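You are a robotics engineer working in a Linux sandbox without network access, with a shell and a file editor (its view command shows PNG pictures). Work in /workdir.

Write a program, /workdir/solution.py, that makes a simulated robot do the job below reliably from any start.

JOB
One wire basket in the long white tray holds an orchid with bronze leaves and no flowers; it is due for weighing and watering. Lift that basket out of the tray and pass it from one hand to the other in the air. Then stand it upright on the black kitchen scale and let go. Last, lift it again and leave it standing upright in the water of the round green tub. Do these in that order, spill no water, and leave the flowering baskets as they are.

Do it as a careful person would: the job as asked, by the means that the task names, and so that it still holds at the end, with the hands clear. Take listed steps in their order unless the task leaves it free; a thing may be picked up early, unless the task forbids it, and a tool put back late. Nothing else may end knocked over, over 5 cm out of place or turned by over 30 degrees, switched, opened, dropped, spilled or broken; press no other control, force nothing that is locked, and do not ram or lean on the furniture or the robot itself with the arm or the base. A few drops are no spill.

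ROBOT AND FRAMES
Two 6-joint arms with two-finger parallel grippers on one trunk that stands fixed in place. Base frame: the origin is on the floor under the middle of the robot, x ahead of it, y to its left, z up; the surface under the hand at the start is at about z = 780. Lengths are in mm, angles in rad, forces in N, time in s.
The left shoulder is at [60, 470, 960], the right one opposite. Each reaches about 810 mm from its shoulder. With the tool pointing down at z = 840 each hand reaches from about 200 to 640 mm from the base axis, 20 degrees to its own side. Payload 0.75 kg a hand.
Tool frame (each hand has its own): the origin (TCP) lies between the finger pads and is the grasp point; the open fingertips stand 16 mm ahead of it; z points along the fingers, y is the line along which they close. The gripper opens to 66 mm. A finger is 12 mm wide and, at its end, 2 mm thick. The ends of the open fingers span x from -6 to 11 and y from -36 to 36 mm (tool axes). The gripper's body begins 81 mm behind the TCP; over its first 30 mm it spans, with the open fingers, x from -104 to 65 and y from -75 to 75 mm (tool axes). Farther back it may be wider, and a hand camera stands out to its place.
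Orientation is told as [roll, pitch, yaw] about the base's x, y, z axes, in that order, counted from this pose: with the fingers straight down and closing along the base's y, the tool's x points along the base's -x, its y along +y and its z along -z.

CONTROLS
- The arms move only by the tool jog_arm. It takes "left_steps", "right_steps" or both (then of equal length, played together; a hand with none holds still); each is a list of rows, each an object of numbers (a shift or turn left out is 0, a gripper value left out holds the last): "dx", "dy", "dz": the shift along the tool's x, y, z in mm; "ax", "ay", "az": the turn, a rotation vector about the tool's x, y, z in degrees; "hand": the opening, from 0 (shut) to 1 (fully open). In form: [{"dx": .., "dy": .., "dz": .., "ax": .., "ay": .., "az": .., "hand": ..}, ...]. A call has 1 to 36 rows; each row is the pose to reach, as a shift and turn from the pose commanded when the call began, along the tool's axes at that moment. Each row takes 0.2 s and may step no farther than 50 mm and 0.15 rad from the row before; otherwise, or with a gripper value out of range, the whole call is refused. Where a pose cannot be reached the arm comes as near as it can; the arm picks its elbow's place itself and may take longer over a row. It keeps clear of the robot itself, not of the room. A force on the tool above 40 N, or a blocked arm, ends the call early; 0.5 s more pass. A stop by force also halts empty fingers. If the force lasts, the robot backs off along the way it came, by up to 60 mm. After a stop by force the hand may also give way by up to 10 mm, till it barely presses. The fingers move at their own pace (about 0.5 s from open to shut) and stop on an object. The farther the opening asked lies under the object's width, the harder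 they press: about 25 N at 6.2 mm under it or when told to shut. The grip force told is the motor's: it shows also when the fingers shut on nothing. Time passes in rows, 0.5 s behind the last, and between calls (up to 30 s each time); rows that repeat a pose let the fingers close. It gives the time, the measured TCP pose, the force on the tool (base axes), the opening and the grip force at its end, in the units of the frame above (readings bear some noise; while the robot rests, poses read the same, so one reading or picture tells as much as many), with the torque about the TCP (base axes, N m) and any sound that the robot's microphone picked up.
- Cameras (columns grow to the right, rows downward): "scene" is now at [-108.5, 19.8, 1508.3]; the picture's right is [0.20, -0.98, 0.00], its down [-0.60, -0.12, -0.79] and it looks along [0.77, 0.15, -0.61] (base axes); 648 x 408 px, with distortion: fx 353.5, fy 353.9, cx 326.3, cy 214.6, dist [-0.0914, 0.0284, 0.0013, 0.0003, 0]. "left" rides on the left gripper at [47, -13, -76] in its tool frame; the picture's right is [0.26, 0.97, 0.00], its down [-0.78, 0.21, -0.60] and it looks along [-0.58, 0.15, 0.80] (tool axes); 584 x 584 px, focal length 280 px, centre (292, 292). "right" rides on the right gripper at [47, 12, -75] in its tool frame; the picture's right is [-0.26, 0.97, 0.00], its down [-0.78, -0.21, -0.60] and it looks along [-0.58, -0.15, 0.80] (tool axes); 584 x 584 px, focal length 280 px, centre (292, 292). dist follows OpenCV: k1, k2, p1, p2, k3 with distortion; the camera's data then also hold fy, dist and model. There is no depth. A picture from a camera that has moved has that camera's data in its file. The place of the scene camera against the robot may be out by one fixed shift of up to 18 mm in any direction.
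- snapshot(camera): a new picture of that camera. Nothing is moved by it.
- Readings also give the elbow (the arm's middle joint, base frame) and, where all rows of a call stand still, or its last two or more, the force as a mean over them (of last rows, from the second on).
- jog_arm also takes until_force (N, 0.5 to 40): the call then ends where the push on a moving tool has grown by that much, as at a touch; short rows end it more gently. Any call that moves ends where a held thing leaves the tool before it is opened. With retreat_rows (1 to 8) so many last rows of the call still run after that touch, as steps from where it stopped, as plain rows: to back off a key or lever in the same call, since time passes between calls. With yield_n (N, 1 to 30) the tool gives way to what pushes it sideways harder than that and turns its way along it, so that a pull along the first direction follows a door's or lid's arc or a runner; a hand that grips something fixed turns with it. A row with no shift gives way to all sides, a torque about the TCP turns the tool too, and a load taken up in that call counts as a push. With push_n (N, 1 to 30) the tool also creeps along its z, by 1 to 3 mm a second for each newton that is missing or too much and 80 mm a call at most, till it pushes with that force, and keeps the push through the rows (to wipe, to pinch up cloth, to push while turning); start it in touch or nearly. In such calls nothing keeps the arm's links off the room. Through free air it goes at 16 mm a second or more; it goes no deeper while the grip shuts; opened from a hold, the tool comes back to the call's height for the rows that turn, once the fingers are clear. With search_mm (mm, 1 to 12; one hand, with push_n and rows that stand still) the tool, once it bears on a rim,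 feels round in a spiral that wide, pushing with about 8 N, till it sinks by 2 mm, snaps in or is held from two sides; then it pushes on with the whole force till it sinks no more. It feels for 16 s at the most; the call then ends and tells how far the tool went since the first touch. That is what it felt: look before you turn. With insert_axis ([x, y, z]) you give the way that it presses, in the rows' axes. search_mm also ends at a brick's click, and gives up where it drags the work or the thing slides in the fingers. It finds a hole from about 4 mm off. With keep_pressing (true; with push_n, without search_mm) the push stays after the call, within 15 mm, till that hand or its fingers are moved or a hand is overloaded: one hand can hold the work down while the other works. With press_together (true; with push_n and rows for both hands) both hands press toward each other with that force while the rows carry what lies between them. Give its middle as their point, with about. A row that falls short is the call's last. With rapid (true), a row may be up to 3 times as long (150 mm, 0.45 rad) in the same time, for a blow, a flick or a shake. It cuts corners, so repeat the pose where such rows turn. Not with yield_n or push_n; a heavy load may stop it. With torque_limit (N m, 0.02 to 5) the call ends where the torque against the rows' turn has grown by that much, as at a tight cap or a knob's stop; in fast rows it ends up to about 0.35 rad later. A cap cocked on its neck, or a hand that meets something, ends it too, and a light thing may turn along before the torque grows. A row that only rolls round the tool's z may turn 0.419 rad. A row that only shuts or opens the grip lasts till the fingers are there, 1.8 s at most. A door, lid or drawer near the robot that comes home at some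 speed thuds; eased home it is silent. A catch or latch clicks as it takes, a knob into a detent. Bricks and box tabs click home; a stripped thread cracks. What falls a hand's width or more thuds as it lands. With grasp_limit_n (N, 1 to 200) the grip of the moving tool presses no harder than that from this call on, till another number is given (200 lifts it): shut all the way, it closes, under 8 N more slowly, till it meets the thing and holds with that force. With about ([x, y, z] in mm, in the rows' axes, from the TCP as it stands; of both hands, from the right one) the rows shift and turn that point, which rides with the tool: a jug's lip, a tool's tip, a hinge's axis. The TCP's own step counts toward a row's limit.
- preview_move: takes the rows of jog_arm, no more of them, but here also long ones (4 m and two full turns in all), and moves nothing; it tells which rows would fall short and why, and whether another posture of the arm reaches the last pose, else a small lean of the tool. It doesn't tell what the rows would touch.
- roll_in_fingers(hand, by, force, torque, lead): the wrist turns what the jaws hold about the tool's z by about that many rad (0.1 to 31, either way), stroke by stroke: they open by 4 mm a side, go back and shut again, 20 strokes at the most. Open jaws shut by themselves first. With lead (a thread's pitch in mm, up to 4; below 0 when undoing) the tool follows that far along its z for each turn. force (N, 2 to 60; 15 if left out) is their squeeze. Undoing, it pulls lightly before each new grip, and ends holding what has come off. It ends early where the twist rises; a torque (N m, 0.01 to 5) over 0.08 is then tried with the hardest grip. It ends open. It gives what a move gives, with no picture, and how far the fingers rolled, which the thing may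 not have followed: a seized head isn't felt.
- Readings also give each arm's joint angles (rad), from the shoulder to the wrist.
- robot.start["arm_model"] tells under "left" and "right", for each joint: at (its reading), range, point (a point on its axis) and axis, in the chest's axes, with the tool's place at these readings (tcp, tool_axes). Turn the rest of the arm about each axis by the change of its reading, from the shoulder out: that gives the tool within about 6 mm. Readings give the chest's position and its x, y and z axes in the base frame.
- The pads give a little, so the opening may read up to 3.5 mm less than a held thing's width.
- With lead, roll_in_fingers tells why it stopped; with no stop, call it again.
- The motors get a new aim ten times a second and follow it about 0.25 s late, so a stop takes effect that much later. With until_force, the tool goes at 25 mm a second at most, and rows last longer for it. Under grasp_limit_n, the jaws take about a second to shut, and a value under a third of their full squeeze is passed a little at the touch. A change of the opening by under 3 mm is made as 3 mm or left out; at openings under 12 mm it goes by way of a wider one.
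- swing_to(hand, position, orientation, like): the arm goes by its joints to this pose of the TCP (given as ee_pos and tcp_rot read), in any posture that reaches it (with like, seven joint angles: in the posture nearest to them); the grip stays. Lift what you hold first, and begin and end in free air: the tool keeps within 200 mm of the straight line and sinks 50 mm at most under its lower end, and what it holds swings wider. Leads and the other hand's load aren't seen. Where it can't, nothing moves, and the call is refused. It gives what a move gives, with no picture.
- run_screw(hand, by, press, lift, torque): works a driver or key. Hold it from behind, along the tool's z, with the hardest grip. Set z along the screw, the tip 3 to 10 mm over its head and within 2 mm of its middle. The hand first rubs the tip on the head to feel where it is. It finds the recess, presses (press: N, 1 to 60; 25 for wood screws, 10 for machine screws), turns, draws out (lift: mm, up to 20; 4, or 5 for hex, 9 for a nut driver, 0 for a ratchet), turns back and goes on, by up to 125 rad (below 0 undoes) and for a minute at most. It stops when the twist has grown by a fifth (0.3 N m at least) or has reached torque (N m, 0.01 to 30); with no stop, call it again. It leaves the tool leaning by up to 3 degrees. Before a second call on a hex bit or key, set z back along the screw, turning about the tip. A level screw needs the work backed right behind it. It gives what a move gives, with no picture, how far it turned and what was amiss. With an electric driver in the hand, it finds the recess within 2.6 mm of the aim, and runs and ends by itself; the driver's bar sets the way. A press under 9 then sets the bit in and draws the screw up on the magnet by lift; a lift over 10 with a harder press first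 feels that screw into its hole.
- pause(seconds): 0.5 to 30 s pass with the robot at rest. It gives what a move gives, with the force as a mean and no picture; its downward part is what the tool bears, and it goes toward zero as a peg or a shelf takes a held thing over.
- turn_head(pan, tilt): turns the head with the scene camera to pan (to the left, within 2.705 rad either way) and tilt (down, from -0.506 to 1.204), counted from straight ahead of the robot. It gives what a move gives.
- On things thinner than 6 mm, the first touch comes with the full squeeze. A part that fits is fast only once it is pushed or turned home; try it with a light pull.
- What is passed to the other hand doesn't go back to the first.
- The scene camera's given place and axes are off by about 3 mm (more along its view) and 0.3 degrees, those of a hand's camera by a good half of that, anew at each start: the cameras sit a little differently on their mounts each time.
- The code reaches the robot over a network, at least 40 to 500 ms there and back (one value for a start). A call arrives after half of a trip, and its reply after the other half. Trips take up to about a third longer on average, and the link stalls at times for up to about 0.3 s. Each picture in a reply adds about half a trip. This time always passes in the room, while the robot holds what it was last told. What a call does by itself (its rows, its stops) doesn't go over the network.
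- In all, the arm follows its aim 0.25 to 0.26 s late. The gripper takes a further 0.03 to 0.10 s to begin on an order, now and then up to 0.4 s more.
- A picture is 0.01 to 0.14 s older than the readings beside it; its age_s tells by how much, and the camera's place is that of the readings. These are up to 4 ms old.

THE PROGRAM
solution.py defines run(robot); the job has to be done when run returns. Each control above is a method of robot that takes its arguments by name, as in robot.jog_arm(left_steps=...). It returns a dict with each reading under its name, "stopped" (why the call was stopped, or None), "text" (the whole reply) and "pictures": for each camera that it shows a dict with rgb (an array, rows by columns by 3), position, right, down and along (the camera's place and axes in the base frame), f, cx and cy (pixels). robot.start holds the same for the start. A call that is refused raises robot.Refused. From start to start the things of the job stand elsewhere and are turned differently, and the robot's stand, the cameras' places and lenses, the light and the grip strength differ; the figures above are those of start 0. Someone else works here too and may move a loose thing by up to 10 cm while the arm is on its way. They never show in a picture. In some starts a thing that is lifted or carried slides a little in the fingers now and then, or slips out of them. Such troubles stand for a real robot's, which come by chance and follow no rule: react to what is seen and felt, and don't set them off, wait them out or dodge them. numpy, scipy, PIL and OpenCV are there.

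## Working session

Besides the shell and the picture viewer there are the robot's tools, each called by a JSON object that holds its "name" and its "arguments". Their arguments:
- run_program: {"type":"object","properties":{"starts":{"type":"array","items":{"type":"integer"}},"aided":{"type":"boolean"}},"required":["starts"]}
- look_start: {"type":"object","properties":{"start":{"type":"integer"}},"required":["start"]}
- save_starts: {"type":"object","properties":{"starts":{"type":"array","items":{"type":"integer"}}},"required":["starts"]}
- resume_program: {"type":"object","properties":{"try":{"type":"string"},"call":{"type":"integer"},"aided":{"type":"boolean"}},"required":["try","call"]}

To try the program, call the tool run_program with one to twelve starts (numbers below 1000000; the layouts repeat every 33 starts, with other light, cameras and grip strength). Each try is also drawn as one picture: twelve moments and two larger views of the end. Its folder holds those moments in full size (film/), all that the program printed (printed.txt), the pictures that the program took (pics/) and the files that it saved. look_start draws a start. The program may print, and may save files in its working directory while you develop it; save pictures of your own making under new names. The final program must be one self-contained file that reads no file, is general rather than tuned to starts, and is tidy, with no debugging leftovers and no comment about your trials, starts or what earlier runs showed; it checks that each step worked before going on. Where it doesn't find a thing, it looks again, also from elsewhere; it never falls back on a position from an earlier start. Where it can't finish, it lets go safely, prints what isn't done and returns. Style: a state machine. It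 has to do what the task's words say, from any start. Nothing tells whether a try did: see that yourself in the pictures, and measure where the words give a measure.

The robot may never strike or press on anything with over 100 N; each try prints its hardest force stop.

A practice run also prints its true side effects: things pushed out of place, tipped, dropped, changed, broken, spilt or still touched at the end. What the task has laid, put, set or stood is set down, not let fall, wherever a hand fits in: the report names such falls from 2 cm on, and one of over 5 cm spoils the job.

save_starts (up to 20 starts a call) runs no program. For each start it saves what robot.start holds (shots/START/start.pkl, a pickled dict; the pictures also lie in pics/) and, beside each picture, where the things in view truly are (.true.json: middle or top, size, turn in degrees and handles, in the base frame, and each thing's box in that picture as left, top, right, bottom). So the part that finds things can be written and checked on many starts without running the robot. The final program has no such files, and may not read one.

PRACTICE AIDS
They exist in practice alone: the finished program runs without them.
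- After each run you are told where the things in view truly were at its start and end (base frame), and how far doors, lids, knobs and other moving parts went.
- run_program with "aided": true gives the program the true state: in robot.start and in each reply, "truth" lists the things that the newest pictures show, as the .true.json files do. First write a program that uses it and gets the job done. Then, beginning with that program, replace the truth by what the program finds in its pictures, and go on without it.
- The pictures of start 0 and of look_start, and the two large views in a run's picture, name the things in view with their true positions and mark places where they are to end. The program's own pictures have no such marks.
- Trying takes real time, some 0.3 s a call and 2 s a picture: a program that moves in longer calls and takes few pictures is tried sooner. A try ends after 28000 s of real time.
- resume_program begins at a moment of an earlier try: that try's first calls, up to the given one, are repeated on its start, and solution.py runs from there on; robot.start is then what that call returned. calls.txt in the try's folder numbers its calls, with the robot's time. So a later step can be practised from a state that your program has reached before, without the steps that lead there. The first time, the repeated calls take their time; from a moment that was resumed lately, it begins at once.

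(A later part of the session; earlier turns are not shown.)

View /workdir/v/end.png

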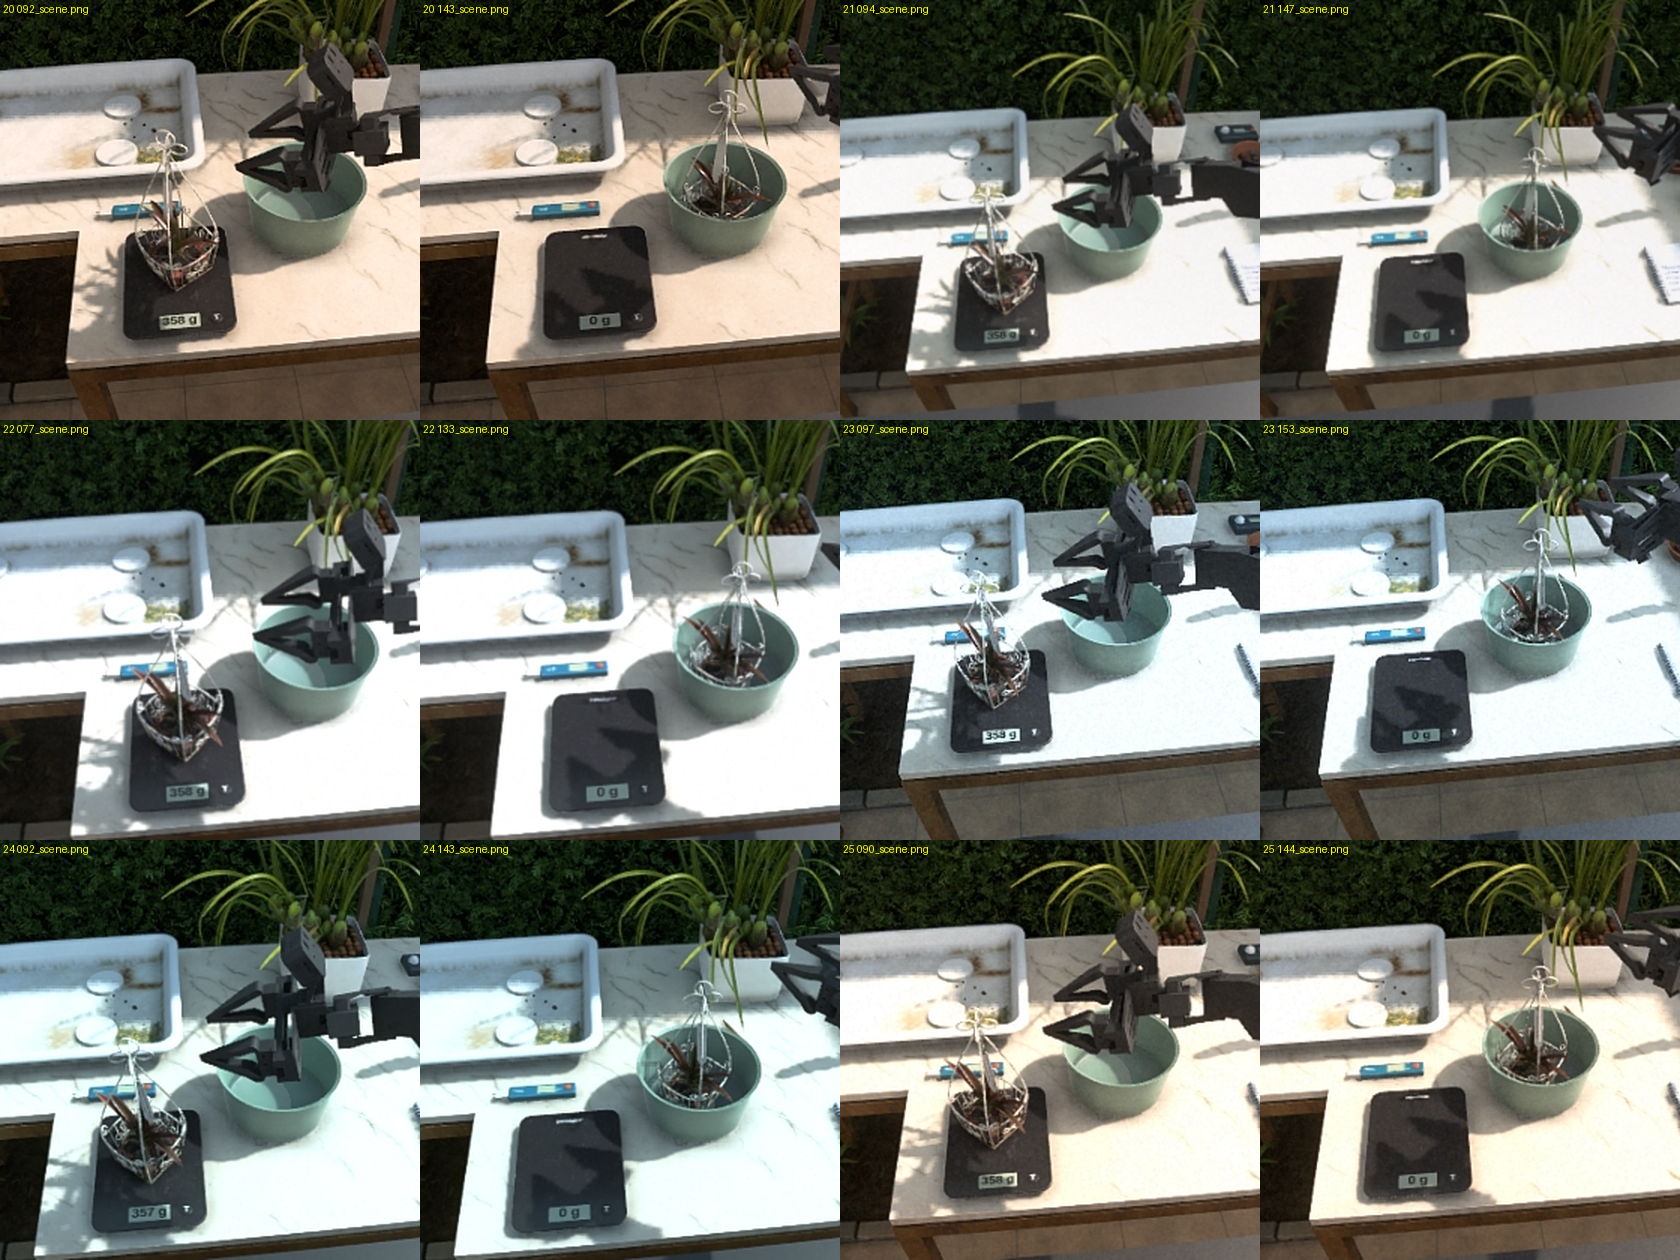

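{"name": "run_program", "arguments": {"starts": [26,27,28,29,30,31,32], "aided": false}}

```text
start 26: the program ran to its end; ended at 178 s after 117 calls; force stops 0; side effects: none; picture: runs/034_start26/film.png
truly, at the start (base frame, mm): bronze wing basket middle [724.0, 343.0, 914.0], turned 175.0 degrees; kitchen scale pan top [378.0, 70.0, 798.0], turned -90.0 degrees; soak tub top [480.0, -150.0, 784.0], turned -90.0 degrees; kitchen scale tare button middle [274.0, 15.0, 799.0], slid to -0.0 (shut 0.0, open 2.0); soaking tub middle [480.0, -150.0, 831.0], turned -90.0 degrees; kitchen scale middle [360.0, 70.0, 789.0], turned -90.0 degrees; long orchid leaf middle [657.0, -244.0, 927.0], turned to -0.0 degrees (shut -60.0, open 70.0); feed meter middle [530.0, 136.0, 788.0], turned -90.0 degrees; long orchid leaf middle [689.0, -211.0, 938.0], turned to 0.0 degrees (shut -60.0, open 70.0); long orchid leaf middle [708.0, -230.0, 945.0], turned to 0.0 degrees (shut -60.0, open 70.0); long orchid leaf middle [747.0, -139.0, 1049.0], turned to -0.0 degrees (shut -60.0, open 70.0); long orchid leaf middle [725.0, -196.0, 938.0], turned to 0.0 degrees (shut -60.0, open 70.0); long orchid leaf middle [726.0, -239.0, 943.0], turned to 0.1 degrees (shut -60.0, open 70.0); lava stone middle [668.0, 717.0, 829.0], turned -105.0 degrees; spiral notebook middle [380.0, -446.0, 787.0], turned -90.0 degrees; lava stone middle [670.0, 690.0, 829.0], turned 85.0 degrees
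truly, at the end (base frame, mm): bronze wing basket middle [478.0, -158.0, 913.0], turned 53.0 degrees; kitchen scale pan top [378.0, 70.0, 798.0], turned -90.0 degrees; bronze wing label middle [482.0, -149.0, 927.0], turned to -1.1 degrees (shut -35.0, open 50.0); long orchid leaf middle [657.0, -244.0, 927.0], turned to -0.0 degrees (shut -60.0, open 70.0); long orchid leaf middle [689.0, -211.0, 938.0], turned to 0.0 degrees (shut -60.0, open 70.0); soaking tub middle [480.0, -150.0, 831.0], turned -90.0 degrees; bronze wing orchid middle [481.0, -154.0, 848.0], turned 52.0 degrees; long orchid leaf middle [708.0, -230.0, 945.0], turned to 0.0 degrees (shut -60.0, open 70.0); long orchid leaf middle [747.0, -139.0, 1049.0], turned to -0.0 degrees (shut -60.0, open 70.0); long orchid leaf middle [726.0, -239.0, 943.0], turned to 0.1 degrees (shut -60.0, open 70.0); long orchid leaf middle [725.0, -196.0, 938.0], turned to 0.0 degrees (shut -60.0, open 70.0); long orchid leaf middle [779.0, -150.0, 1000.0], turned to 0.0 degrees (shut -60.0, open 70.0); long orchid leaf middle [783.0, -129.0, 1003.0], turned to 0.0 degrees (shut -60.0, open 70.0); long orchid leaf middle [816.0, -187.0, 1083.0], turned to -0.0 degrees (shut -60.0, open 70.0); spiral notebook middle [380.0, -446.0, 787.0], turned -90.0 degrees; long orchid leaf middle [811.0, -367.0, 1027.0], turned to -0.0 degrees (shut -60.0, open 70.0)
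truly, parts that move: kitchen scale tare button slides from 0 (shut) to 2 (open) mm: -0 at the start, -0 to -0 on the way, -0 at the end; long orchid leaf turns from -60 (shut) to 70 (open) degrees: -0 at the start, -0 to -0 on the way, -0 at the end; long orchid leaf turns from -60 (shut) to 70 (open) degrees: 0 at the start, 0 to 0 on the way, 0 at the end; long orchid leaf turns from -60 (shut) to 70 (open) degrees: 0 at the start, 0 to 0 on the way, 0 at the end; long orchid leaf turns from -60 (shut) to 70 (open) degrees: -0 at the start, -0 to -0 on the way, -0 at the end; long orchid leaf turns from -60 (shut) to 70 (open) degrees: 0 at the start, 0 to 0 on the way, 0 at the end; long orchid leaf turns from -60 (shut) to 70 (open) degrees: 0.1 at the start, 0.1 to 0.1 on the way, 0.1 at the end; plant mister trigger turns from 0 (shut) to 20 (open) degrees: -0 at the start, -0 to -0 on the way, -0 at the end
The basket has been passed, weighed and stands in the tub.

start 27: the program ran to its end; ended at 209 s after 123 calls; force stops 0; side effects: none; picture: runs/034_start27/film.png
truly, at the start (base frame, mm): bronze wing basket middle [793.0, 326.0, 914.0], turned 141.0 degrees; kitchen scale pan top [378.0, 70.0, 798.0], turned -90.0 degrees; soak tub top [480.0, -150.0, 784.0], turned -90.0 degrees; soaking tub middle [480.0, -150.0, 831.0], turned -90.0 degrees; kitchen scale tare button middle [274.0, 15.0, 799.0], slid to -0.0 (shut 0.0, open 2.0); kitchen scale middle [360.0, 70.0, 789.0], turned -90.0 degrees; long orchid leaf middle [657.0, -244.0, 927.0], turned to -0.0 degrees (shut -60.0, open 70.0); long orchid leaf middle [689.0, -211.0, 938.0], turned to 0.0 degrees (shut -60.0, open 70.0); feed meter middle [530.0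, 135.0, 788.0], turned -90.0 degrees; long orchid leaf middle [708.0, -230.0, 945.0], turned to 0.0 degrees (shut -60.0, open 70.0); long orchid leaf middle [725.0, -196.0, 938.0], turned to 0.0 degrees (shut -60.0, open 70.0); long orchid leaf middle [747.0, -139.0, 1049.0], turned to -0.0 degrees (shut -60.0, open 70.0); long orchid leaf middle [726.0, -239.0, 943.0], turned to 0.1 degrees (shut -60.0, open 70.0); spiral notebook middle [380.0, -447.0, 787.0], turned -90.0 degrees; long orchid leaf middle [779.0, -150.0, 1000.0], turned to 0.0 degrees (shut -60.0, open 70.0); long orchid leaf middle [783.0, -129.0, 1003.0], turned to 0.0 degrees (shut -60.0, open 70.0)
truly, at the end (base frame, mm): bronze wing basket middle [475.0, -154.0, 913.0], turned 52.0 degrees; kitchen scale pan top [378.0, 70.0, 798.0], turned -90.0 degrees; soak tub top [480.0, -150.0, 784.0], turned -90.0 degrees; bronze wing label middle [480.0, -145.0, 927.0], turned to -1.5 degrees (shut -35.0, open 50.0); long orchid leaf middle [657.0, -244.0, 927.0], turned to -0.0 degrees (shut -60.0, open 70.0); soaking tub middle [480.0, -150.0, 831.0], turned -90.0 degrees; bronze wing orchid middle [477.0, -152.0, 848.0], turned 51.0 degrees; long orchid leaf middle [689.0, -211.0, 938.0], turned to 0.0 degrees (shut -60.0, open 70.0); long orchid leaf middle [708.0, -230.0, 945.0], turned to 0.0 degrees (shut -60.0, open 70.0); long orchid leaf middle [747.0, -139.0, 1049.0], turned to -0.0 degrees (shut -60.0, open 70.0); long orchid leaf middle [726.0, -239.0, 943.0], turned to 0.1 degrees (shut -60.0, open 70.0); long orchid leaf middle [725.0, -196.0, 938.0], turned to 0.0 degrees (shut -60.0, open 70.0); spiral notebook middle [380.0, -447.0, 787.0], turned -90.0 degrees; long orchid leaf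 middle [779.0, -150.0, 1000.0], turned to 0.0 degrees (shut -60.0, open 70.0); long orchid leaf middle [783.0, -129.0, 1003.0], turned to 0.0 degrees (shut -60.0, open 70.0); long orchid leaf middle [816.0, -187.0, 1083.0], turned to -0.0 degrees (shut -60.0, open 70.0)
truly, parts that move: kitchen scale tare button slides from 0 (shut) to 2 (open) mm: -0 at the start, -0 to -0 on the way, -0 at the end; long orchid leaf turns from -60 (shut) to 70 (open) degrees: -0 at the start, -0 to -0 on the way, -0 at the end; long orchid leaf turns from -60 (shut) to 70 (open) degrees: 0 at the start, 0 to 0 on the way, 0 at the end; long orchid leaf turns from -60 (shut) to 70 (open) degrees: 0 at the start, 0 to 0 on the way, 0 at the end; long orchid leaf turns from -60 (shut) to 70 (open) degrees: 0 at the start, 0 to 0 on the way, 0 at the end; long orchid leaf turns from -60 (shut) to 70 (open) degrees: -0 at the start, -0 to -0 on the way, -0 at the end; long orchid leaf turns from -60 (shut) to 70 (open) degrees: 0.1 at the start, 0.1 to 0.1 on the way, 0.1 at the end; long orchid leaf turns from -60 (shut) to 70 (open) degrees: 0 at the start, 0 to 0 on the way, 0 at the end
The basket has been passed, weighed and stands in the tub.

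start 28: the program ran to its end; ended at 178 s after 114 calls; force stops 0; side effects: none; picture: runs/034_start28/film.png
truly, at the start (base frame, mm): bronze wing basket middle [741.0, 304.0, 914.0], turned -169.0 degrees; kitchen scale pan top [378.0, 20.0, 798.0], turned -90.0 degrees; soak tub top [480.0, -200.0, 784.0], turned -90.0 degrees; kitchen scale tare button middle [274.0, -35.0, 799.0], slid to -0.0 (shut 0.0, open 2.0); soaking tub middle [480.0, -200.0, 831.0], turned -90.0 degrees; kitchen scale middle [360.0, 20.0, 789.0], turned -90.0 degrees; feed meter middle [530.0, 86.0, 788.0], turned -90.0 degrees; long orchid leaf middle [657.0, -294.0, 927.0], turned to -0.0 degrees (shut -60.0, open 70.0); long orchid leaf middle [689.0, -261.0, 938.0], turned to 0.0 degrees (shut -60.0, open 70.0); long orchid leaf middle [708.0, -280.0, 945.0], turned to 0.0 degrees (shut -60.0, open 70.0); long orchid leaf middle [747.0, -189.0, 1049.0], turned to -0.0 degrees (shut -60.0, open 70.0); long orchid leaf middle [725.0, -246.0, 938.0], turned to 0.0 degrees (shut -60.0, open 70.0); long orchid leaf middle [726.0, -289.0, 943.0], turned to 0.1 degrees (shut -60.0, open 70.0); rose skirt label middle [710.0, 621.0, 930.0], turned to -0.0 degrees (shut -35.0, open 50.0); spiral notebook middle [380.0, -496.0, 787.0], turned -90.0 degrees
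truly, at the end (base frame, mm): bronze wing basket middle [479.0, -214.0, 913.0], turned 48.0 degrees; kitchen scale pan top [378.0, 20.0, 798.0], turned -90.0 degrees; soak tub top [480.0, -200.0, 784.0], turned -90.0 degrees; bronze wing label middle [485.0, -206.0, 927.0], turned to -1.8 degrees (shut -35.0, open 50.0); long orchid leaf middle [657.0, -294.0, 927.0], turned to -0.0 degrees (shut -60.0, open 70.0); soaking tub middle [480.0, -200.0, 831.0], turned -90.0 degrees; bronze wing orchid middle [482.0, -211.0, 848.0], turned 49.0 degrees; long orchid leaf middle [689.0, -261.0, 938.0], turned to 0.0 degrees (shut -60.0, open 70.0); long orchid leaf middle [708.0, -280.0, 945.0], turned to 0.0 degrees (shut -60.0, open 70.0); long orchid leaf middle [747.0, -189.0, 1049.0], turned to -0.0 degrees (shut -60.0, open 70.0); long orchid leaf middle [726.0, -289.0, 943.0], turned to 0.1 degrees (shut -60.0, open 70.0); long orchid leaf middle [725.0, -246.0, 938.0], turned to 0.0 degrees (shut -60.0, open 70.0); spiral notebook middle [380.0, -496.0, 787.0], turned -90.0 degrees; long orchid leaf middle [779.0, -200.0, 1000.0], turned to 0.0 degrees (shut -60.0, open 70.0); long orchid leaf middle [783.0, -179.0, 1003.0], turned to 0.0 degrees (shut -60.0, open 70.0); long orchid leaf middle [816.0, -237.0, 1083.0], turned to -0.0 degrees (shut -60.0, open 70.0)
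truly, parts that move: kitchen scale tare button slides from 0 (shut) to 2 (open) mm: -0 at the start, -0 to -0 on the way, -0 at the end; long orchid leaf turns from -60 (shut) to 70 (open) degrees: -0 at the start, -0 to -0 on the way, -0 at the end; long orchid leaf turns from -60 (shut) to 70 (open) degrees: 0 at the start, 0 to 0 on the way, 0 at the end; long orchid leaf turns from -60 (shut) to 70 (open) degrees: 0 at the start, 0 to 0 on the way, 0 at the end; long orchid leaf turns from -60 (shut) to 70 (open) degrees: -0 at the start, -0 to -0 on the way, -0 at the end; long orchid leaf turns from -60 (shut) to 70 (open) degrees: 0 at the start, 0 to 0 on the way, 0 at the end; long orchid leaf turns from -60 (shut) to 70 (open) degrees: 0.1 at the start, 0.1 to 0.1 on the way, 0.1 at the end; rose skirt label turns from -35 (shut) to 50 (open) degrees: -0 at the start, -0 to -0 on the way, -0 at the end
The basket has been passed, weighed and stands in the tub.

start 29: the program ran to its end; ended at 201 s after 126 calls; force stops 0; side effects: none; picture: runs/034_start29/film.png
truly, at the start (base frame, mm): bronze wing basket middle [743.0, 307.0, 914.0], turned -20.0 degrees; kitchen scale pan top [428.0, 20.0, 798.0], turned -90.0 degrees; soak tub top [530.0, -200.0, 784.0], turned -90.0 degrees; kitchen scale tare button middle [324.0, -35.0, 799.0], slid to -0.0 (shut 0.0, open 2.0); kitchen scale middle [410.0, 20.0, 789.0], turned -90.0 degrees; soaking tub middle [530.0, -200.0, 831.0], turned -90.0 degrees; feed meter middle [580.0, 86.0, 788.0], turned -90.0 degrees; long orchid leaf middle [707.0, -294.0, 927.0], turned to -0.0 degrees (shut -60.0, open 70.0); long orchid leaf middle [739.0, -261.0, 938.0], turned to 0.0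 degrees (shut -60.0, open 70.0)
truly, at the end (base frame, mm): bronze wing basket middle [541.0, -198.0, 913.0], turned -133.0 degrees; kitchen scale pan top [428.0, 20.0, 798.0], turned -90.0 degrees; soak tub top [530.0, -200.0, 784.0], turned -90.0 degrees; bronze wing label middle [536.0, -206.0, 927.0], turned to -1.8 degrees (shut -35.0, open 50.0); long orchid leaf middle [707.0, -294.0, 927.0], turned to -0.0 degrees (shut -60.0, open 70.0); soaking tub middle [530.0, -200.0, 831.0], turned -90.0 degrees; bronze wing orchid middle [538.0, -201.0, 848.0], turned -132.0 degrees; long orchid leaf middle [739.0, -261.0, 938.0], turned to 0.0 degrees (shut -60.0, open 70.0); long orchid leaf middle [758.0, -280.0, 945.0], turned to 0.0 degrees (shut -60.0, open 70.0); long orchid leaf middle [797.0, -189.0, 1049.0], turned to -0.0 degrees (shut -60.0, open 70.0); long orchid leaf middle [776.0, -289.0, 943.0], turned to 0.1 degrees (shut -60.0, open 70.0); long orchid leaf middle [775.0, -246.0, 938.0], turned to 0.0 degrees (shut -60.0, open 70.0); long orchid leaf middle [829.0, -200.0, 1000.0], turned to 0.0 degrees (shut -60.0, open 70.0); spiral notebook middle [430.0, -496.0, 787.0], turned -90.0 degrees; long orchid leaf middle [833.0, -179.0, 1003.0], turned to 0.0 degrees (shut -60.0, open 70.0); long orchid leaf middle [866.0, -237.0, 1083.0], turned to -0.0 degrees (shut -60.0, open 70.0)
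truly, parts that move: kitchen scale tare button slides from 0 (shut) to 2 (open) mm: -0 at the start, -0 to -0 on the way, -0 at the end; long orchid leaf turns from -60 (shut) to 70 (open) degrees: -0 at the start, -0 to -0 on the way, -0 at the end; long orchid leaf turns from -60 (shut) to 70 (open) degrees: 0 at the start, 0 to 0 on the way, 0 at the end; long orchid leaf turns from -60 (shut) to 70 (open) degrees: 0 at the start, 0 to 0 on the way, 0 at the end; long orchid leaf turns from -60 (shut) to 70 (open) degrees: -0 at the start, -0 to -0 on the way, -0 at the end; long orchid leaf turns from -60 (shut) to 70 (open) degrees: 0.1 at the start, 0.1 to 0.1 on the way, 0.1 at the end; long orchid leaf turns from -60 (shut) to 70 (open) degrees: 0 at the start, 0 to 0 on the way, 0 at the end; plant mister trigger turns from 0 (shut) to 20 (open) degrees: -0 at the start, -0 to -0 on the way, -0 at the end
The basket has been passed, weighed and stands in the tub.

start 30: the program ran to its end; ended at 194 s after 126 calls; force stops 0; side effects: none; picture: runs/034_start30/film.png
truly, at the start (base frame, mm): bronze wing basket middle [764.0, 316.0, 914.0], turned -138.0 degrees; kitchen scale pan top [378.0, 70.0, 798.0], turned -90.0 degrees; soak tub top [480.0, -150.0, 784.0], turned -90.0 degrees; soaking tub middle [480.0, -150.0, 831.0], turned -90.0 degrees; kitchen scale tare button middle [274.0, 15.0, 799.0], slid to -0.0 (shut 0.0, open 2.0); kitchen scale middle [360.0, 70.0, 789.0], turned -90.0 degrees; long orchid leaf middle [657.0, -244.0, 927.0], turned to -0.0 degrees (shut -60.0, open 70.0); long orchid leaf middle [689.0, -211.0, 938.0], turned to 0.0 degrees (shut -60.0, open 70.0); feed meter middle [530.0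, 136.0, 788.0], turned -90.0 degrees; long orchid leaf middle [708.0, -230.0, 945.0], turned to 0.0 degrees (shut -60.0, open 70.0); long orchid leaf middle [747.0, -139.0, 1049.0], turned to -0.0 degrees (shut -60.0, open 70.0); long orchid leaf middle [725.0, -196.0, 938.0], turned to 0.0 degrees (shut -60.0, open 70.0); long orchid leaf middle [726.0, -239.0, 943.0], turned to 0.1 degrees (shut -60.0, open 70.0); spiral notebook middle [380.0, -446.0, 787.0], turned -90.0 degrees; long orchid leaf middle [779.0, -150.0, 1000.0], turned to 0.0 degrees (shut -60.0, open 70.0); long orchid leaf middle [783.0, -129.0, 1003.0], turned to 0.0 degrees (shut -60.0, open 70.0)
truly, at the end (base frame, mm): bronze wing basket middle [494.0, -138.0, 913.0], turned -141.0 degrees; kitchen scale pan top [378.0, 70.0, 798.0], turned -90.0 degrees; soak tub top [480.0, -150.0, 784.0], turned -90.0 degrees; bronze wing label middle [488.0, -146.0, 927.0], turned to -1.8 degrees (shut -35.0, open 50.0); long orchid leaf middle [657.0, -244.0, 927.0], turned to -0.0 degrees (shut -60.0, open 70.0); soaking tub middle [480.0, -150.0, 831.0], turned -90.0 degrees; bronze wing orchid middle [492.0, -141.0, 848.0], turned -139.0 degrees; long orchid leaf middle [689.0, -211.0, 938.0], turned to 0.0 degrees (shut -60.0, open 70.0); long orchid leaf middle [708.0, -230.0, 945.0], turned to 0.0 degrees (shut -60.0, open 70.0); long orchid leaf middle [747.0, -139.0, 1049.0], turned to -0.0 degrees (shut -60.0, open 70.0); long orchid leaf middle [726.0, -239.0, 943.0], turned to 0.1 degrees (shut -60.0, open 70.0); long orchid leaf middle [725.0, -196.0, 938.0], turned to 0.0 degrees (shut -60.0, open 70.0); long orchid leaf middle [779.0, -150.0, 1000.0], turned to 0.0 degrees (shut -60.0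, open 70.0); long orchid leaf middle [783.0, -129.0, 1003.0], turned to 0.0 degrees (shut -60.0, open 70.0); feed meter middle [530.0, 136.0, 788.0], turned -90.0 degrees; spiral notebook middle [380.0, -446.0, 787.0], turned -90.0 degrees
truly, parts that move: kitchen scale tare button slides from 0 (shut) to 2 (open) mm: -0 at the start, -0 to -0 on the way, -0 at the end; long orchid leaf turns from -60 (shut) to 70 (open) degrees: -0 at the start, -0 to -0 on the way, -0 at the end; long orchid leaf turns from -60 (shut) to 70 (open) degrees: 0 at the start, 0 to 0 on the way, 0 at the end; long orchid leaf turns from -60 (shut) to 70 (open) degrees: 0 at the start, 0 to 0 on the way, 0 at the end; long orchid leaf turns from -60 (shut) to 70 (open) degrees: -0 at the start, -0 to -0 on the way, -0 at the end; long orchid leaf turns from -60 (shut) to 70 (open) degrees: 0 at the start, 0 to 0 on the way, 0 at the end; long orchid leaf turns from -60 (shut) to 70 (open) degrees: 0.1 at the start, 0.1 to 0.1 on the way, 0.1 at the end; long orchid leaf turns from -60 (shut) to 70 (open) degrees: 0 at the start, 0 to 0 on the way, 0 at the end
The basket has been passed, weighed and stands in the tub.

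start 31: the program ran to its end; ended at 214 s after 112 calls; force stops 0; side effects: none; picture: runs/034_start31/film.png
truly, at the start (base frame, mm): bronze wing basket middle [754.0, 383.0, 914.0], turned -14.0 degrees; kitchen scale pan top [428.0, 70.0, 798.0], turned -90.0 degrees; soak tub top [530.0, -150.0, 784.0], turned -90.0 degrees; kitchen scale tare button middle [324.0, 15.0, 799.0], slid to -0.0 (shut 0.0, open 2.0); kitchen scale middle [410.0, 70.0, 789.0], turned -90.0 degrees; soaking tub middle [530.0, -150.0, 831.0], turned -90.0 degrees
truly, at the end (base frame, mm): bronze wing basket middle [531.0, -132.0, 913.0], turned -133.0 degrees; kitchen scale pan top [428.0, 70.0, 798.0], turned -90.0 degrees; bronze wing label middle [526.0, -141.0, 927.0], turned to -1.9 degrees (shut -35.0, open 50.0); long orchid leaf middle [707.0, -244.0, 927.0], turned to -0.0 degrees (shut -60.0, open 70.0); soaking tub middle [530.0, -150.0, 831.0], turned -90.0 degrees; long orchid leaf middle [739.0, -211.0, 938.0], turned to 0.0 degrees (shut -60.0, open 70.0); bronze wing orchid middle [529.0, -136.0, 848.0], turned -133.0 degrees; long orchid leaf middle [758.0, -230.0, 945.0], turned to 0.0 degrees (shut -60.0, open 70.0); long orchid leaf middle [797.0, -139.0, 1049.0], turned to -0.0 degrees (shut -60.0, open 70.0); long orchid leaf middle [776.0, -239.0, 943.0], turned to 0.1 degrees (shut -60.0, open 70.0); long orchid leaf middle [775.0, -196.0, 938.0], turned to 0.0 degrees (shut -60.0, open 70.0); spiral notebook middle [430.0, -447.0, 787.0], turned -90.0 degrees; long orchid leaf middle [829.0, -150.0, 1000.0], turned to 0.0 degrees (shut -60.0, open 70.0); long orchid leaf middle [833.0, -129.0, 1003.0], turned to 0.0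 degrees (shut -60.0, open 70.0); long orchid leaf middle [866.0, -187.0, 1083.0], turned to -0.0 degrees (shut -60.0, open 70.0); kitchen scale middle [410.0, 70.0, 789.0], turned -90.0 degrees
truly, parts that move: kitchen scale tare button slides from 0 (shut) to 2 (open) mm: -0 at the start, -0 to -0 on the way, -0 at the end; long orchid leaf turns from -60 (shut) to 70 (open) degrees: -0 at the start, -0 to -0 on the way, -0 at the end; plant mister trigger turns from 0 (shut) to 20 (open) degrees: -0 at the start, -0 to -0 on the way, -0 at the end; long orchid leaf turns from -60 (shut) to 70 (open) degrees: 0 at the start, 0 to 0 on the way, 0 at the end; long orchid leaf turns from -60 (shut) to 70 (open) degrees: 0 at the start, 0 to 0 on the way, 0 at the end; long orchid leaf turns from -60 (shut) to 70 (open) degrees: 0.1 at the start, 0.1 to 0.1 on the way, 0.1 at the end; long orchid leaf turns from -60 (shut) to 70 (open) degrees: 0 at the start, 0 to 0 on the way, 0 at the end; long orchid leaf turns from -60 (shut) to 70 (open) degrees: -0 at the start, -0 to -0 on the way, -0 at the end
The basket has been passed, weighed and stands in the tub.

start 32: the program ran to its end; ended at 356 s after 220 calls; force stops 0; side effects: none; picture: runs/034_start32/film.png
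truly, at the start (base frame, mm): bronze wing basket middle [751.0, 296.0, 914.0], turned 47.0 degrees; kitchen scale pan top [378.0, 20.0, 798.0], turned -90.0 degrees; soak tub top [480.0, -200.0, 784.0], turned -90.0 degrees; kitchen scale tare button middle [274.0, -35.0, 799.0], slid to -0.0 (shut 0.0, open 2.0); kitchen scale middle [360.0, 20.0, 789.0], turned -90.0 degrees; soaking tub middle [480.0, -200.0, 831.0], turned -90.0 degrees; feed meter middle [530.0, 86.0, 788.0], turned -90.0 degrees; long orchid leaf middle [657.0, -294.0, 927.0], turned to -0.0 degrees (shut -60.0, open 70.0); long orchid leaf middle [689.0, -261.0, 938.0], turned to 0.0 degrees (shut -60.0, open 70.0); long orchid leaf middle [747.0, -189.0, 1049.0], turned to -0.0 degrees (shut -60.0, open 70.0); long orchid leaf middle [708.0, -280.0, 945.0], turned to 0.0 degrees (shut -60.0, open 70.0); long orchid leaf middle [725.0, -246.0, 938.0], turned to 0.0 degrees (shut -60.0, open 70.0); lava stone middle [668.0, 667.0, 829.0], turned -105.0 degrees; long orchid leaf middle [726.0, -289.0, 943.0], turned to 0.1 degrees (shut -60.0, open 70.0); lava stone middle [670.0, 640.0, 829.0], turned 85.0 degrees; rose skirt label middle [710.0, 621.0, 930.0], turned to -0.0 degrees (shut -35.0, open 50.0)
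truly, at the end (base frame, mm): bronze wing basket middle [472.0, -203.0, 913.0], turned 45.0 degrees; kitchen scale pan top [378.0, 20.0, 798.0], turned -90.0 degrees; soak tub top [480.0, -200.0, 784.0], turned -90.0 degrees; bronze wing label middle [477.0, -194.0, 927.0], turned to -0.9 degrees (shut -35.0, open 50.0); long orchid leaf middle [657.0, -294.0, 927.0], turned to -0.0 degrees (shut -60.0, open 70.0); soaking tub middle [480.0, -200.0, 831.0], turned -90.0 degrees; bronze wing orchid middle [475.0, -200.0, 848.0], turned 47.0 degrees; long orchid leaf middle [689.0, -261.0, 938.0], turned to 0.0 degrees (shut -60.0, open 70.0); long orchid leaf middle [708.0, -280.0, 945.0], turned to 0.0 degrees (shut -60.0, open 70.0); long orchid leaf middle [747.0, -189.0, 1049.0], turned to -0.0 degrees (shut -60.0, open 70.0); long orchid leaf middle [726.0, -289.0, 943.0], turned to 0.1 degrees (shut -60.0, open 70.0); long orchid leaf middle [725.0, -246.0, 938.0], turned to 0.0 degrees (shut -60.0, open 70.0); spiral notebook middle [380.0, -496.0, 787.0], turned -90.0 degrees; long orchid leaf middle [779.0, -200.0, 1000.0], turned to 0.0 degrees (shut -60.0, open 70.0); long orchid leaf middle [783.0, -179.0, 1003.0], turned to 0.0 degrees (shut -60.0, open 70.0); long orchid leaf middle [816.0, -237.0, 1083.0], turned to -0.0 degrees (shut -60.0, open 70.0)
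truly, parts that move: kitchen scale tare button slides from 0 (shut) to 2 (open) mm: -0 at the start, -0 to -0 on the way, -0 at the end; long orchid leaf turns from -60 (shut) to 70 (open) degrees: -0 at the start, -0 to -0 on the way, -0 at the end; long orchid leaf turns from -60 (shut) to 70 (open) degrees: 0 at the start, 0 to 0 on the way, 0 at the end; long orchid leaf turns from -60 (shut) to 70 (open) degrees: -0 at the start, -0 to -0 on the way, -0 at the end; long orchid leaf turns from -60 (shut) to 70 (open) degrees: 0 at the start, 0 to 0 on the way, 0 at the end; long orchid leaf turns from -60 (shut) to 70 (open) degrees: 0 at the start, 0 to 0 on the way, 0 at the end; long orchid leaf turns from -60 (shut) to 70 (open) degrees: 0.1 at the start, 0.1 to 0.1 on the way, 0.1 at the end; rose skirt label turns from -35 (shut) to 50 (open) degrees: -0 at the start, -0 to -0 on the way, -0 at the end
take: the right hand caught the loops
hand_over: the ring slipped out as the left hand opened
take: the right hand caught the loops
take: the right hand caught the loops
The basket has been passed, weighed and stands in the tub.
```

View /workdir/runs/034_start32/film.png

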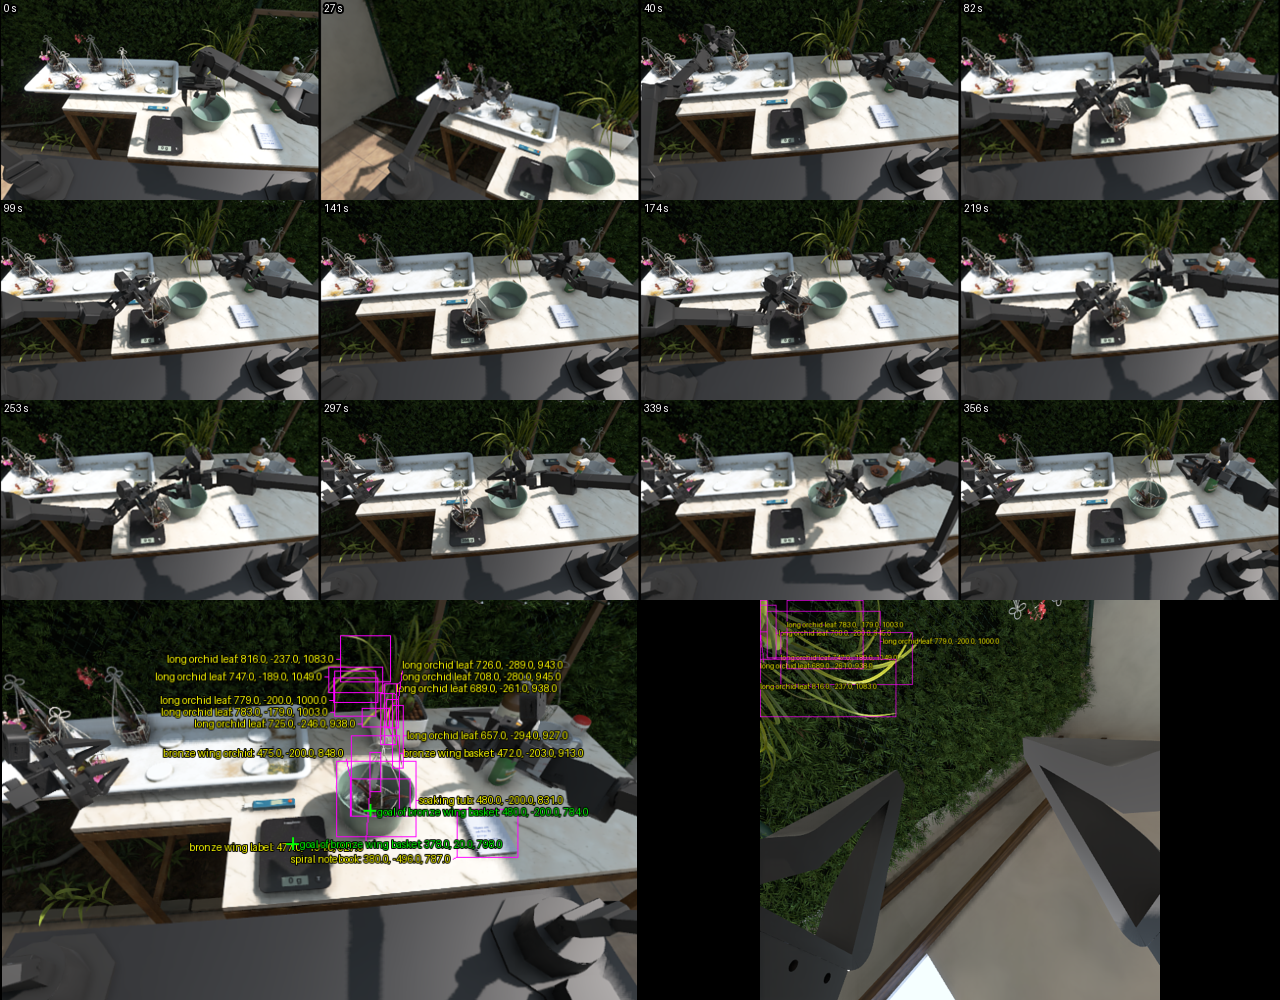

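```bash
cd /workdir && cat runs/034_start32/calls.txt | tr '\n' ';' | cut -c1-6000; echo; ls runs/034_start32/pics | grep png | tr '\n' ' '; cat sheet.py; cat runs/034_start32/pics/060_*.json | head -50
```

```text
1 3.1 s swing_to;2 4.3 s turn_head;3 4.4 s snapshot;4 4.8 s snapshot;5 8.0 s swing_to;6 9.4 s turn_head;7 9.4 s snapshot;8 12.0 s swing_to;9 15.0 s jog_arm;10 15.0 s snapshot;11 20.1 s jog_arm;12 20.2 s snapshot;13 24.4 s jog_arm;14 24.4 s snapshot;15 27.0 s jog_arm;16 27.1 s snapshot;17 29.3 s jog_arm;18 30.4 s jog_arm;19 30.5 s snapshot;20 33.0 s jog_arm;21 36.1 s jog_arm;22 38.5 s jog_arm;23 39.9 s turn_head;24 40.0 s snapshot;25 40.4 s snapshot;26 46.6 s jog_arm;27 50.4 s jog_arm;28 54.0 s jog_arm;29 57.7 s jog_arm;30 61.3 s jog_arm;31 61.4 s snapshot;32 64.2 s jog_arm;33 66.9 s jog_arm;34 69.9 s jog_arm;35 71.2 s jog_arm;36 75.4 s jog_arm;37 75.5 s snapshot;38 79.9 s jog_arm;39 80.0 s snapshot;40 82.2 s jog_arm;41 82.2 s snapshot;42 84.3 s jog_arm;43 84.4 s snapshot;44 86.6 s jog_arm;45 87.9 s jog_arm;46 88.0 s snapshot;47 90.6 s jog_arm;48 92.2 s jog_arm;49 94.7 s jog_arm;50 97.2 s swing_to;51 98.7 s jog_arm;52 98.8 s snapshot;53 99.2 s snapshot;54 99.4 s snapshot;55 101.3 s jog_arm;56 102.9 s jog_arm;57 107.1 s jog_arm;58 107.1 s snapshot;59 111.3 s jog_arm;60 111.4 s snapshot;61 115.1 s jog_arm;62 115.2 s snapshot;63 118.7 s jog_arm;64 119.8 s jog_arm;65 121.0 s jog_arm;66 122.1 s jog_arm;67 122.2 s snapshot;68 124.4 s jog_arm;69 124.4 s snapshot;70 127.0 s jog_arm;71 128.3 s jog_arm;72 129.9 s jog_arm;73 132.4 s jog_arm;74 134.9 s swing_to;75 136.0 s jog_arm;76 138.4 s jog_arm;77 141.3 s swing_to;78 141.3 s snapshot;79 149.3 s swing_to;80 151.9 s jog_arm;81 152.0 s snapshot;82 156.8 s jog_arm;83 156.9 s snapshot;84 160.7 s jog_arm;85 160.8 s snapshot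;86 164.8 s jog_arm;87 164.8 s snapshot;88 166.8 s jog_arm;89 168.0 s jog_arm;90 168.1 s snapshot;91 170.3 s jog_arm;92 172.5 s jog_arm;93 173.6 s jog_arm;94 173.7 s snapshot;95 174.1 s snapshot;96 174.2 s snapshot;97 177.1 s jog_arm;98 178.6 s jog_arm;99 182.8 s jog_arm;100 182.8 s snapshot;101 187.2 s jog_arm;102 187.2 s snapshot;103 190.6 s jog_arm;104 190.7 s snapshot;105 192.8 s jog_arm;106 193.9 s jog_arm;107 194.0 s snapshot;108 196.1 s jog_arm;109 196.2 s snapshot;110 198.7 s jog_arm;111 200.3 s jog_arm;112 202.8 s jog_arm;113 205.2 s swing_to;114 206.8 s jog_arm;115 206.8 s snapshot;116 207.2 s snapshot;117 207.3 s snapshot;118 209.1 s jog_arm;119 210.5 s jog_arm;120 214.7 s jog_arm;121 214.7 s snapshot;122 219.0 s jog_arm;123 219.1 s snapshot;124 222.3 s jog_arm;125 222.5 s snapshot;126 224.6 s jog_arm;127 224.7 s snapshot;128 226.7 s jog_arm;129 226.8 s snapshot;130 229.1 s jog_arm;131 230.9 s jog_arm;132 233.4 s jog_arm;133 235.9 s swing_to;134 237.5 s jog_arm;135 237.5 s snapshot;136 237.9 s snapshot;137 238.1 s snapshot;138 239.9 s jog_arm;139 241.3 s jog_arm;140 245.5 s jog_arm;141 245.5 s snapshot;142 249.7 s jog_arm;143 249.8 s snapshot;144 253.0 s jog_arm;145 253.0 s snapshot;146 256.3 s jog_arm;147 256.4 s snapshot;148 259.5 s jog_arm;149 259.5 s snapshot;150 262.0 s jog_arm;151 263.4 s jog_arm;152 265.7 s jog_arm;153 270.1 s jog_arm;154 270.2 s snapshot;155 275.9 s jog_arm;156 277.1 s jog_arm;157 278.2 s jog_arm;158 279.4 s jog_arm;159 279.4 s snapshot;160 280.9 s jog_arm;161 281.9 s jog_arm;162 282.8 s jog_arm;163 283.8 s jog_arm;164 284.7 s jog_arm;165 285.7 s jog_arm;166 286.6 s jog_arm;167 287.6 s jog_arm;168 289.1 s jog_arm;169 289.2 s snapshot;170 292.9 s jog_arm;171 293.0 s snapshot;172 296.9 s pause;173 297.0 s snapshot;174 297.5 s snapshot;175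 301.5 s jog_arm;176 301.6 s snapshot;177 304.1 s jog_arm;178 304.1 s snapshot;179 306.5 s jog_arm;180 306.6 s snapshot;181 309.0 s jog_arm;182 311.8 s jog_arm;183 313.1 s jog_arm;184 315.1 s jog_arm;185 317.8 s jog_arm;186 319.8 s jog_arm;187 320.9 s jog_arm;188 321.0 s snapshot;189 322.3 s jog_arm;190 323.3 s jog_arm;191 324.3 s jog_arm;192 325.2 s jog_arm;193 326.2 s jog_arm;194 327.2 s jog_arm;195 328.1 s jog_arm;196 329.1 s jog_arm;197 330.0 s jog_arm;198 331.0 s jog_arm;199 331.9 s jog_arm;200 332.9 s jog_arm;201 333.9 s jog_arm;202 334.8 s jog_arm;203 335.8 s jog_arm;204 336.7 s jog_arm;205 337.7 s jog_arm;206 338.6 s jog_arm;207 339.6 s jog_arm;208 340.6 s jog_arm;209 341.5 s jog_arm;210 342.5 s jog_arm;211 343.4 s jog_arm;212 344.4 s jog_arm;213 345.9 s jog_arm;214 346.0 s snapshot;215 349.7 s jog_arm;216 349.8 s snapshot;217 352.7 s jog_arm;218 355.4 s jog_arm;219 355.5 s snapshot;220 355.7 s snapshot;

000_left.png 000_right.png 000_scene.png 003_scene.png 004_scene.png 007_scene.png 011_left.png 014_left.png 016_left.png 019_left.png 022_left.png 029_scene.png 030_scene.png 039_left.png 047_right.png 049_right.png 052_right.png 054_right.png 058_right.png 065_scene.png 066_scene.png 067_left.png 072_right.png 074_right.png 077_right.png 083_right.png 085_right.png 096_scene.png 100_left.png 102_left.png 105_left.png 107_left.png 110_left.png 115_scene.png 116_scene.png 117_left.png 121_right.png 124_right.png 126_right.png 129_right.png 131_right.png 138_scene.png 139_scene.png 140_left.png 144_right.png 147_right.png 149_right.png 151_right.png 153_right.png 160_scene.png 161_scene.png 162_left.png 166_right.png 168_right.png 171_right.png 173_right.png 175_right.png 181_scene.png 186_scene.png 196_right.png 198_right.png 201_scene.png 202_scene.png 204_right.png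 206_right.png 208_right.png 217_scene.png 244_right.png 246_right.png 249_scene.png 250_scene.png import sys,cv2,numpy as np,glob
# sheet.py run:pic[:x0,y0,size] ...   -> v/a.png
ims=[]
for a in sys.argv[1:]:
    run,pic,*crop=a.split(':')
    f=(glob.glob(f'runs/{run}/pics/{pic}*.png')+glob.glob(f'runs/{run}/film/{pic}*.png'))[0]
    im=cv2.imread(f)
    if 'scene' not in f and 'film' not in f: im=im[::-1,::-1].copy()
    if crop:
        x,y,s=map(int,crop[0].split(','));im=im[y:y+s,x:x+s]
    h,w=im.shape[:2];k=420/max(h,w);im=cv2.resize(im,None,fx=k,fy=k,interpolation=cv2.INTER_CUBIC)
    im=np.pad(im,((0,420-im.shape[0]),(0,420-im.shape[1]),(0,0)))
    cv2.putText(im,run[-3:]+' '+f.split('/')[-1][:-4],(5,18),0,.55,(0,255,255),2);ims.append(im)
n=3
while len(ims)%n and len(ims)>n: ims.append(ims[0]*0)
cv2.imwrite('v/a.png',np.vstack([np.hstack(ims[i:i+n]) for i in range(0,len(ims),n)]))cat: 'runs/034_start32/pics/060_*.json': No such file or directory
```

```bash
cd /workdir && R=034_start32; python3 sheet.py $R:039 $R:047 $R:049 $R:052 $R:054 $R:058 $R:067 $R:072 $R:074 $R:077 $R:083 $R:085 && cp v/a.png v/a1.png; python3 sheet.py $R:117 $R:124 $R:126 $R:129 $R:131 $R:149 $R:151 $R:153 $R:168 $R:171 $R:173 $R:175 && cp v/a.png v/a2.png
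```

```text
(no output)
```

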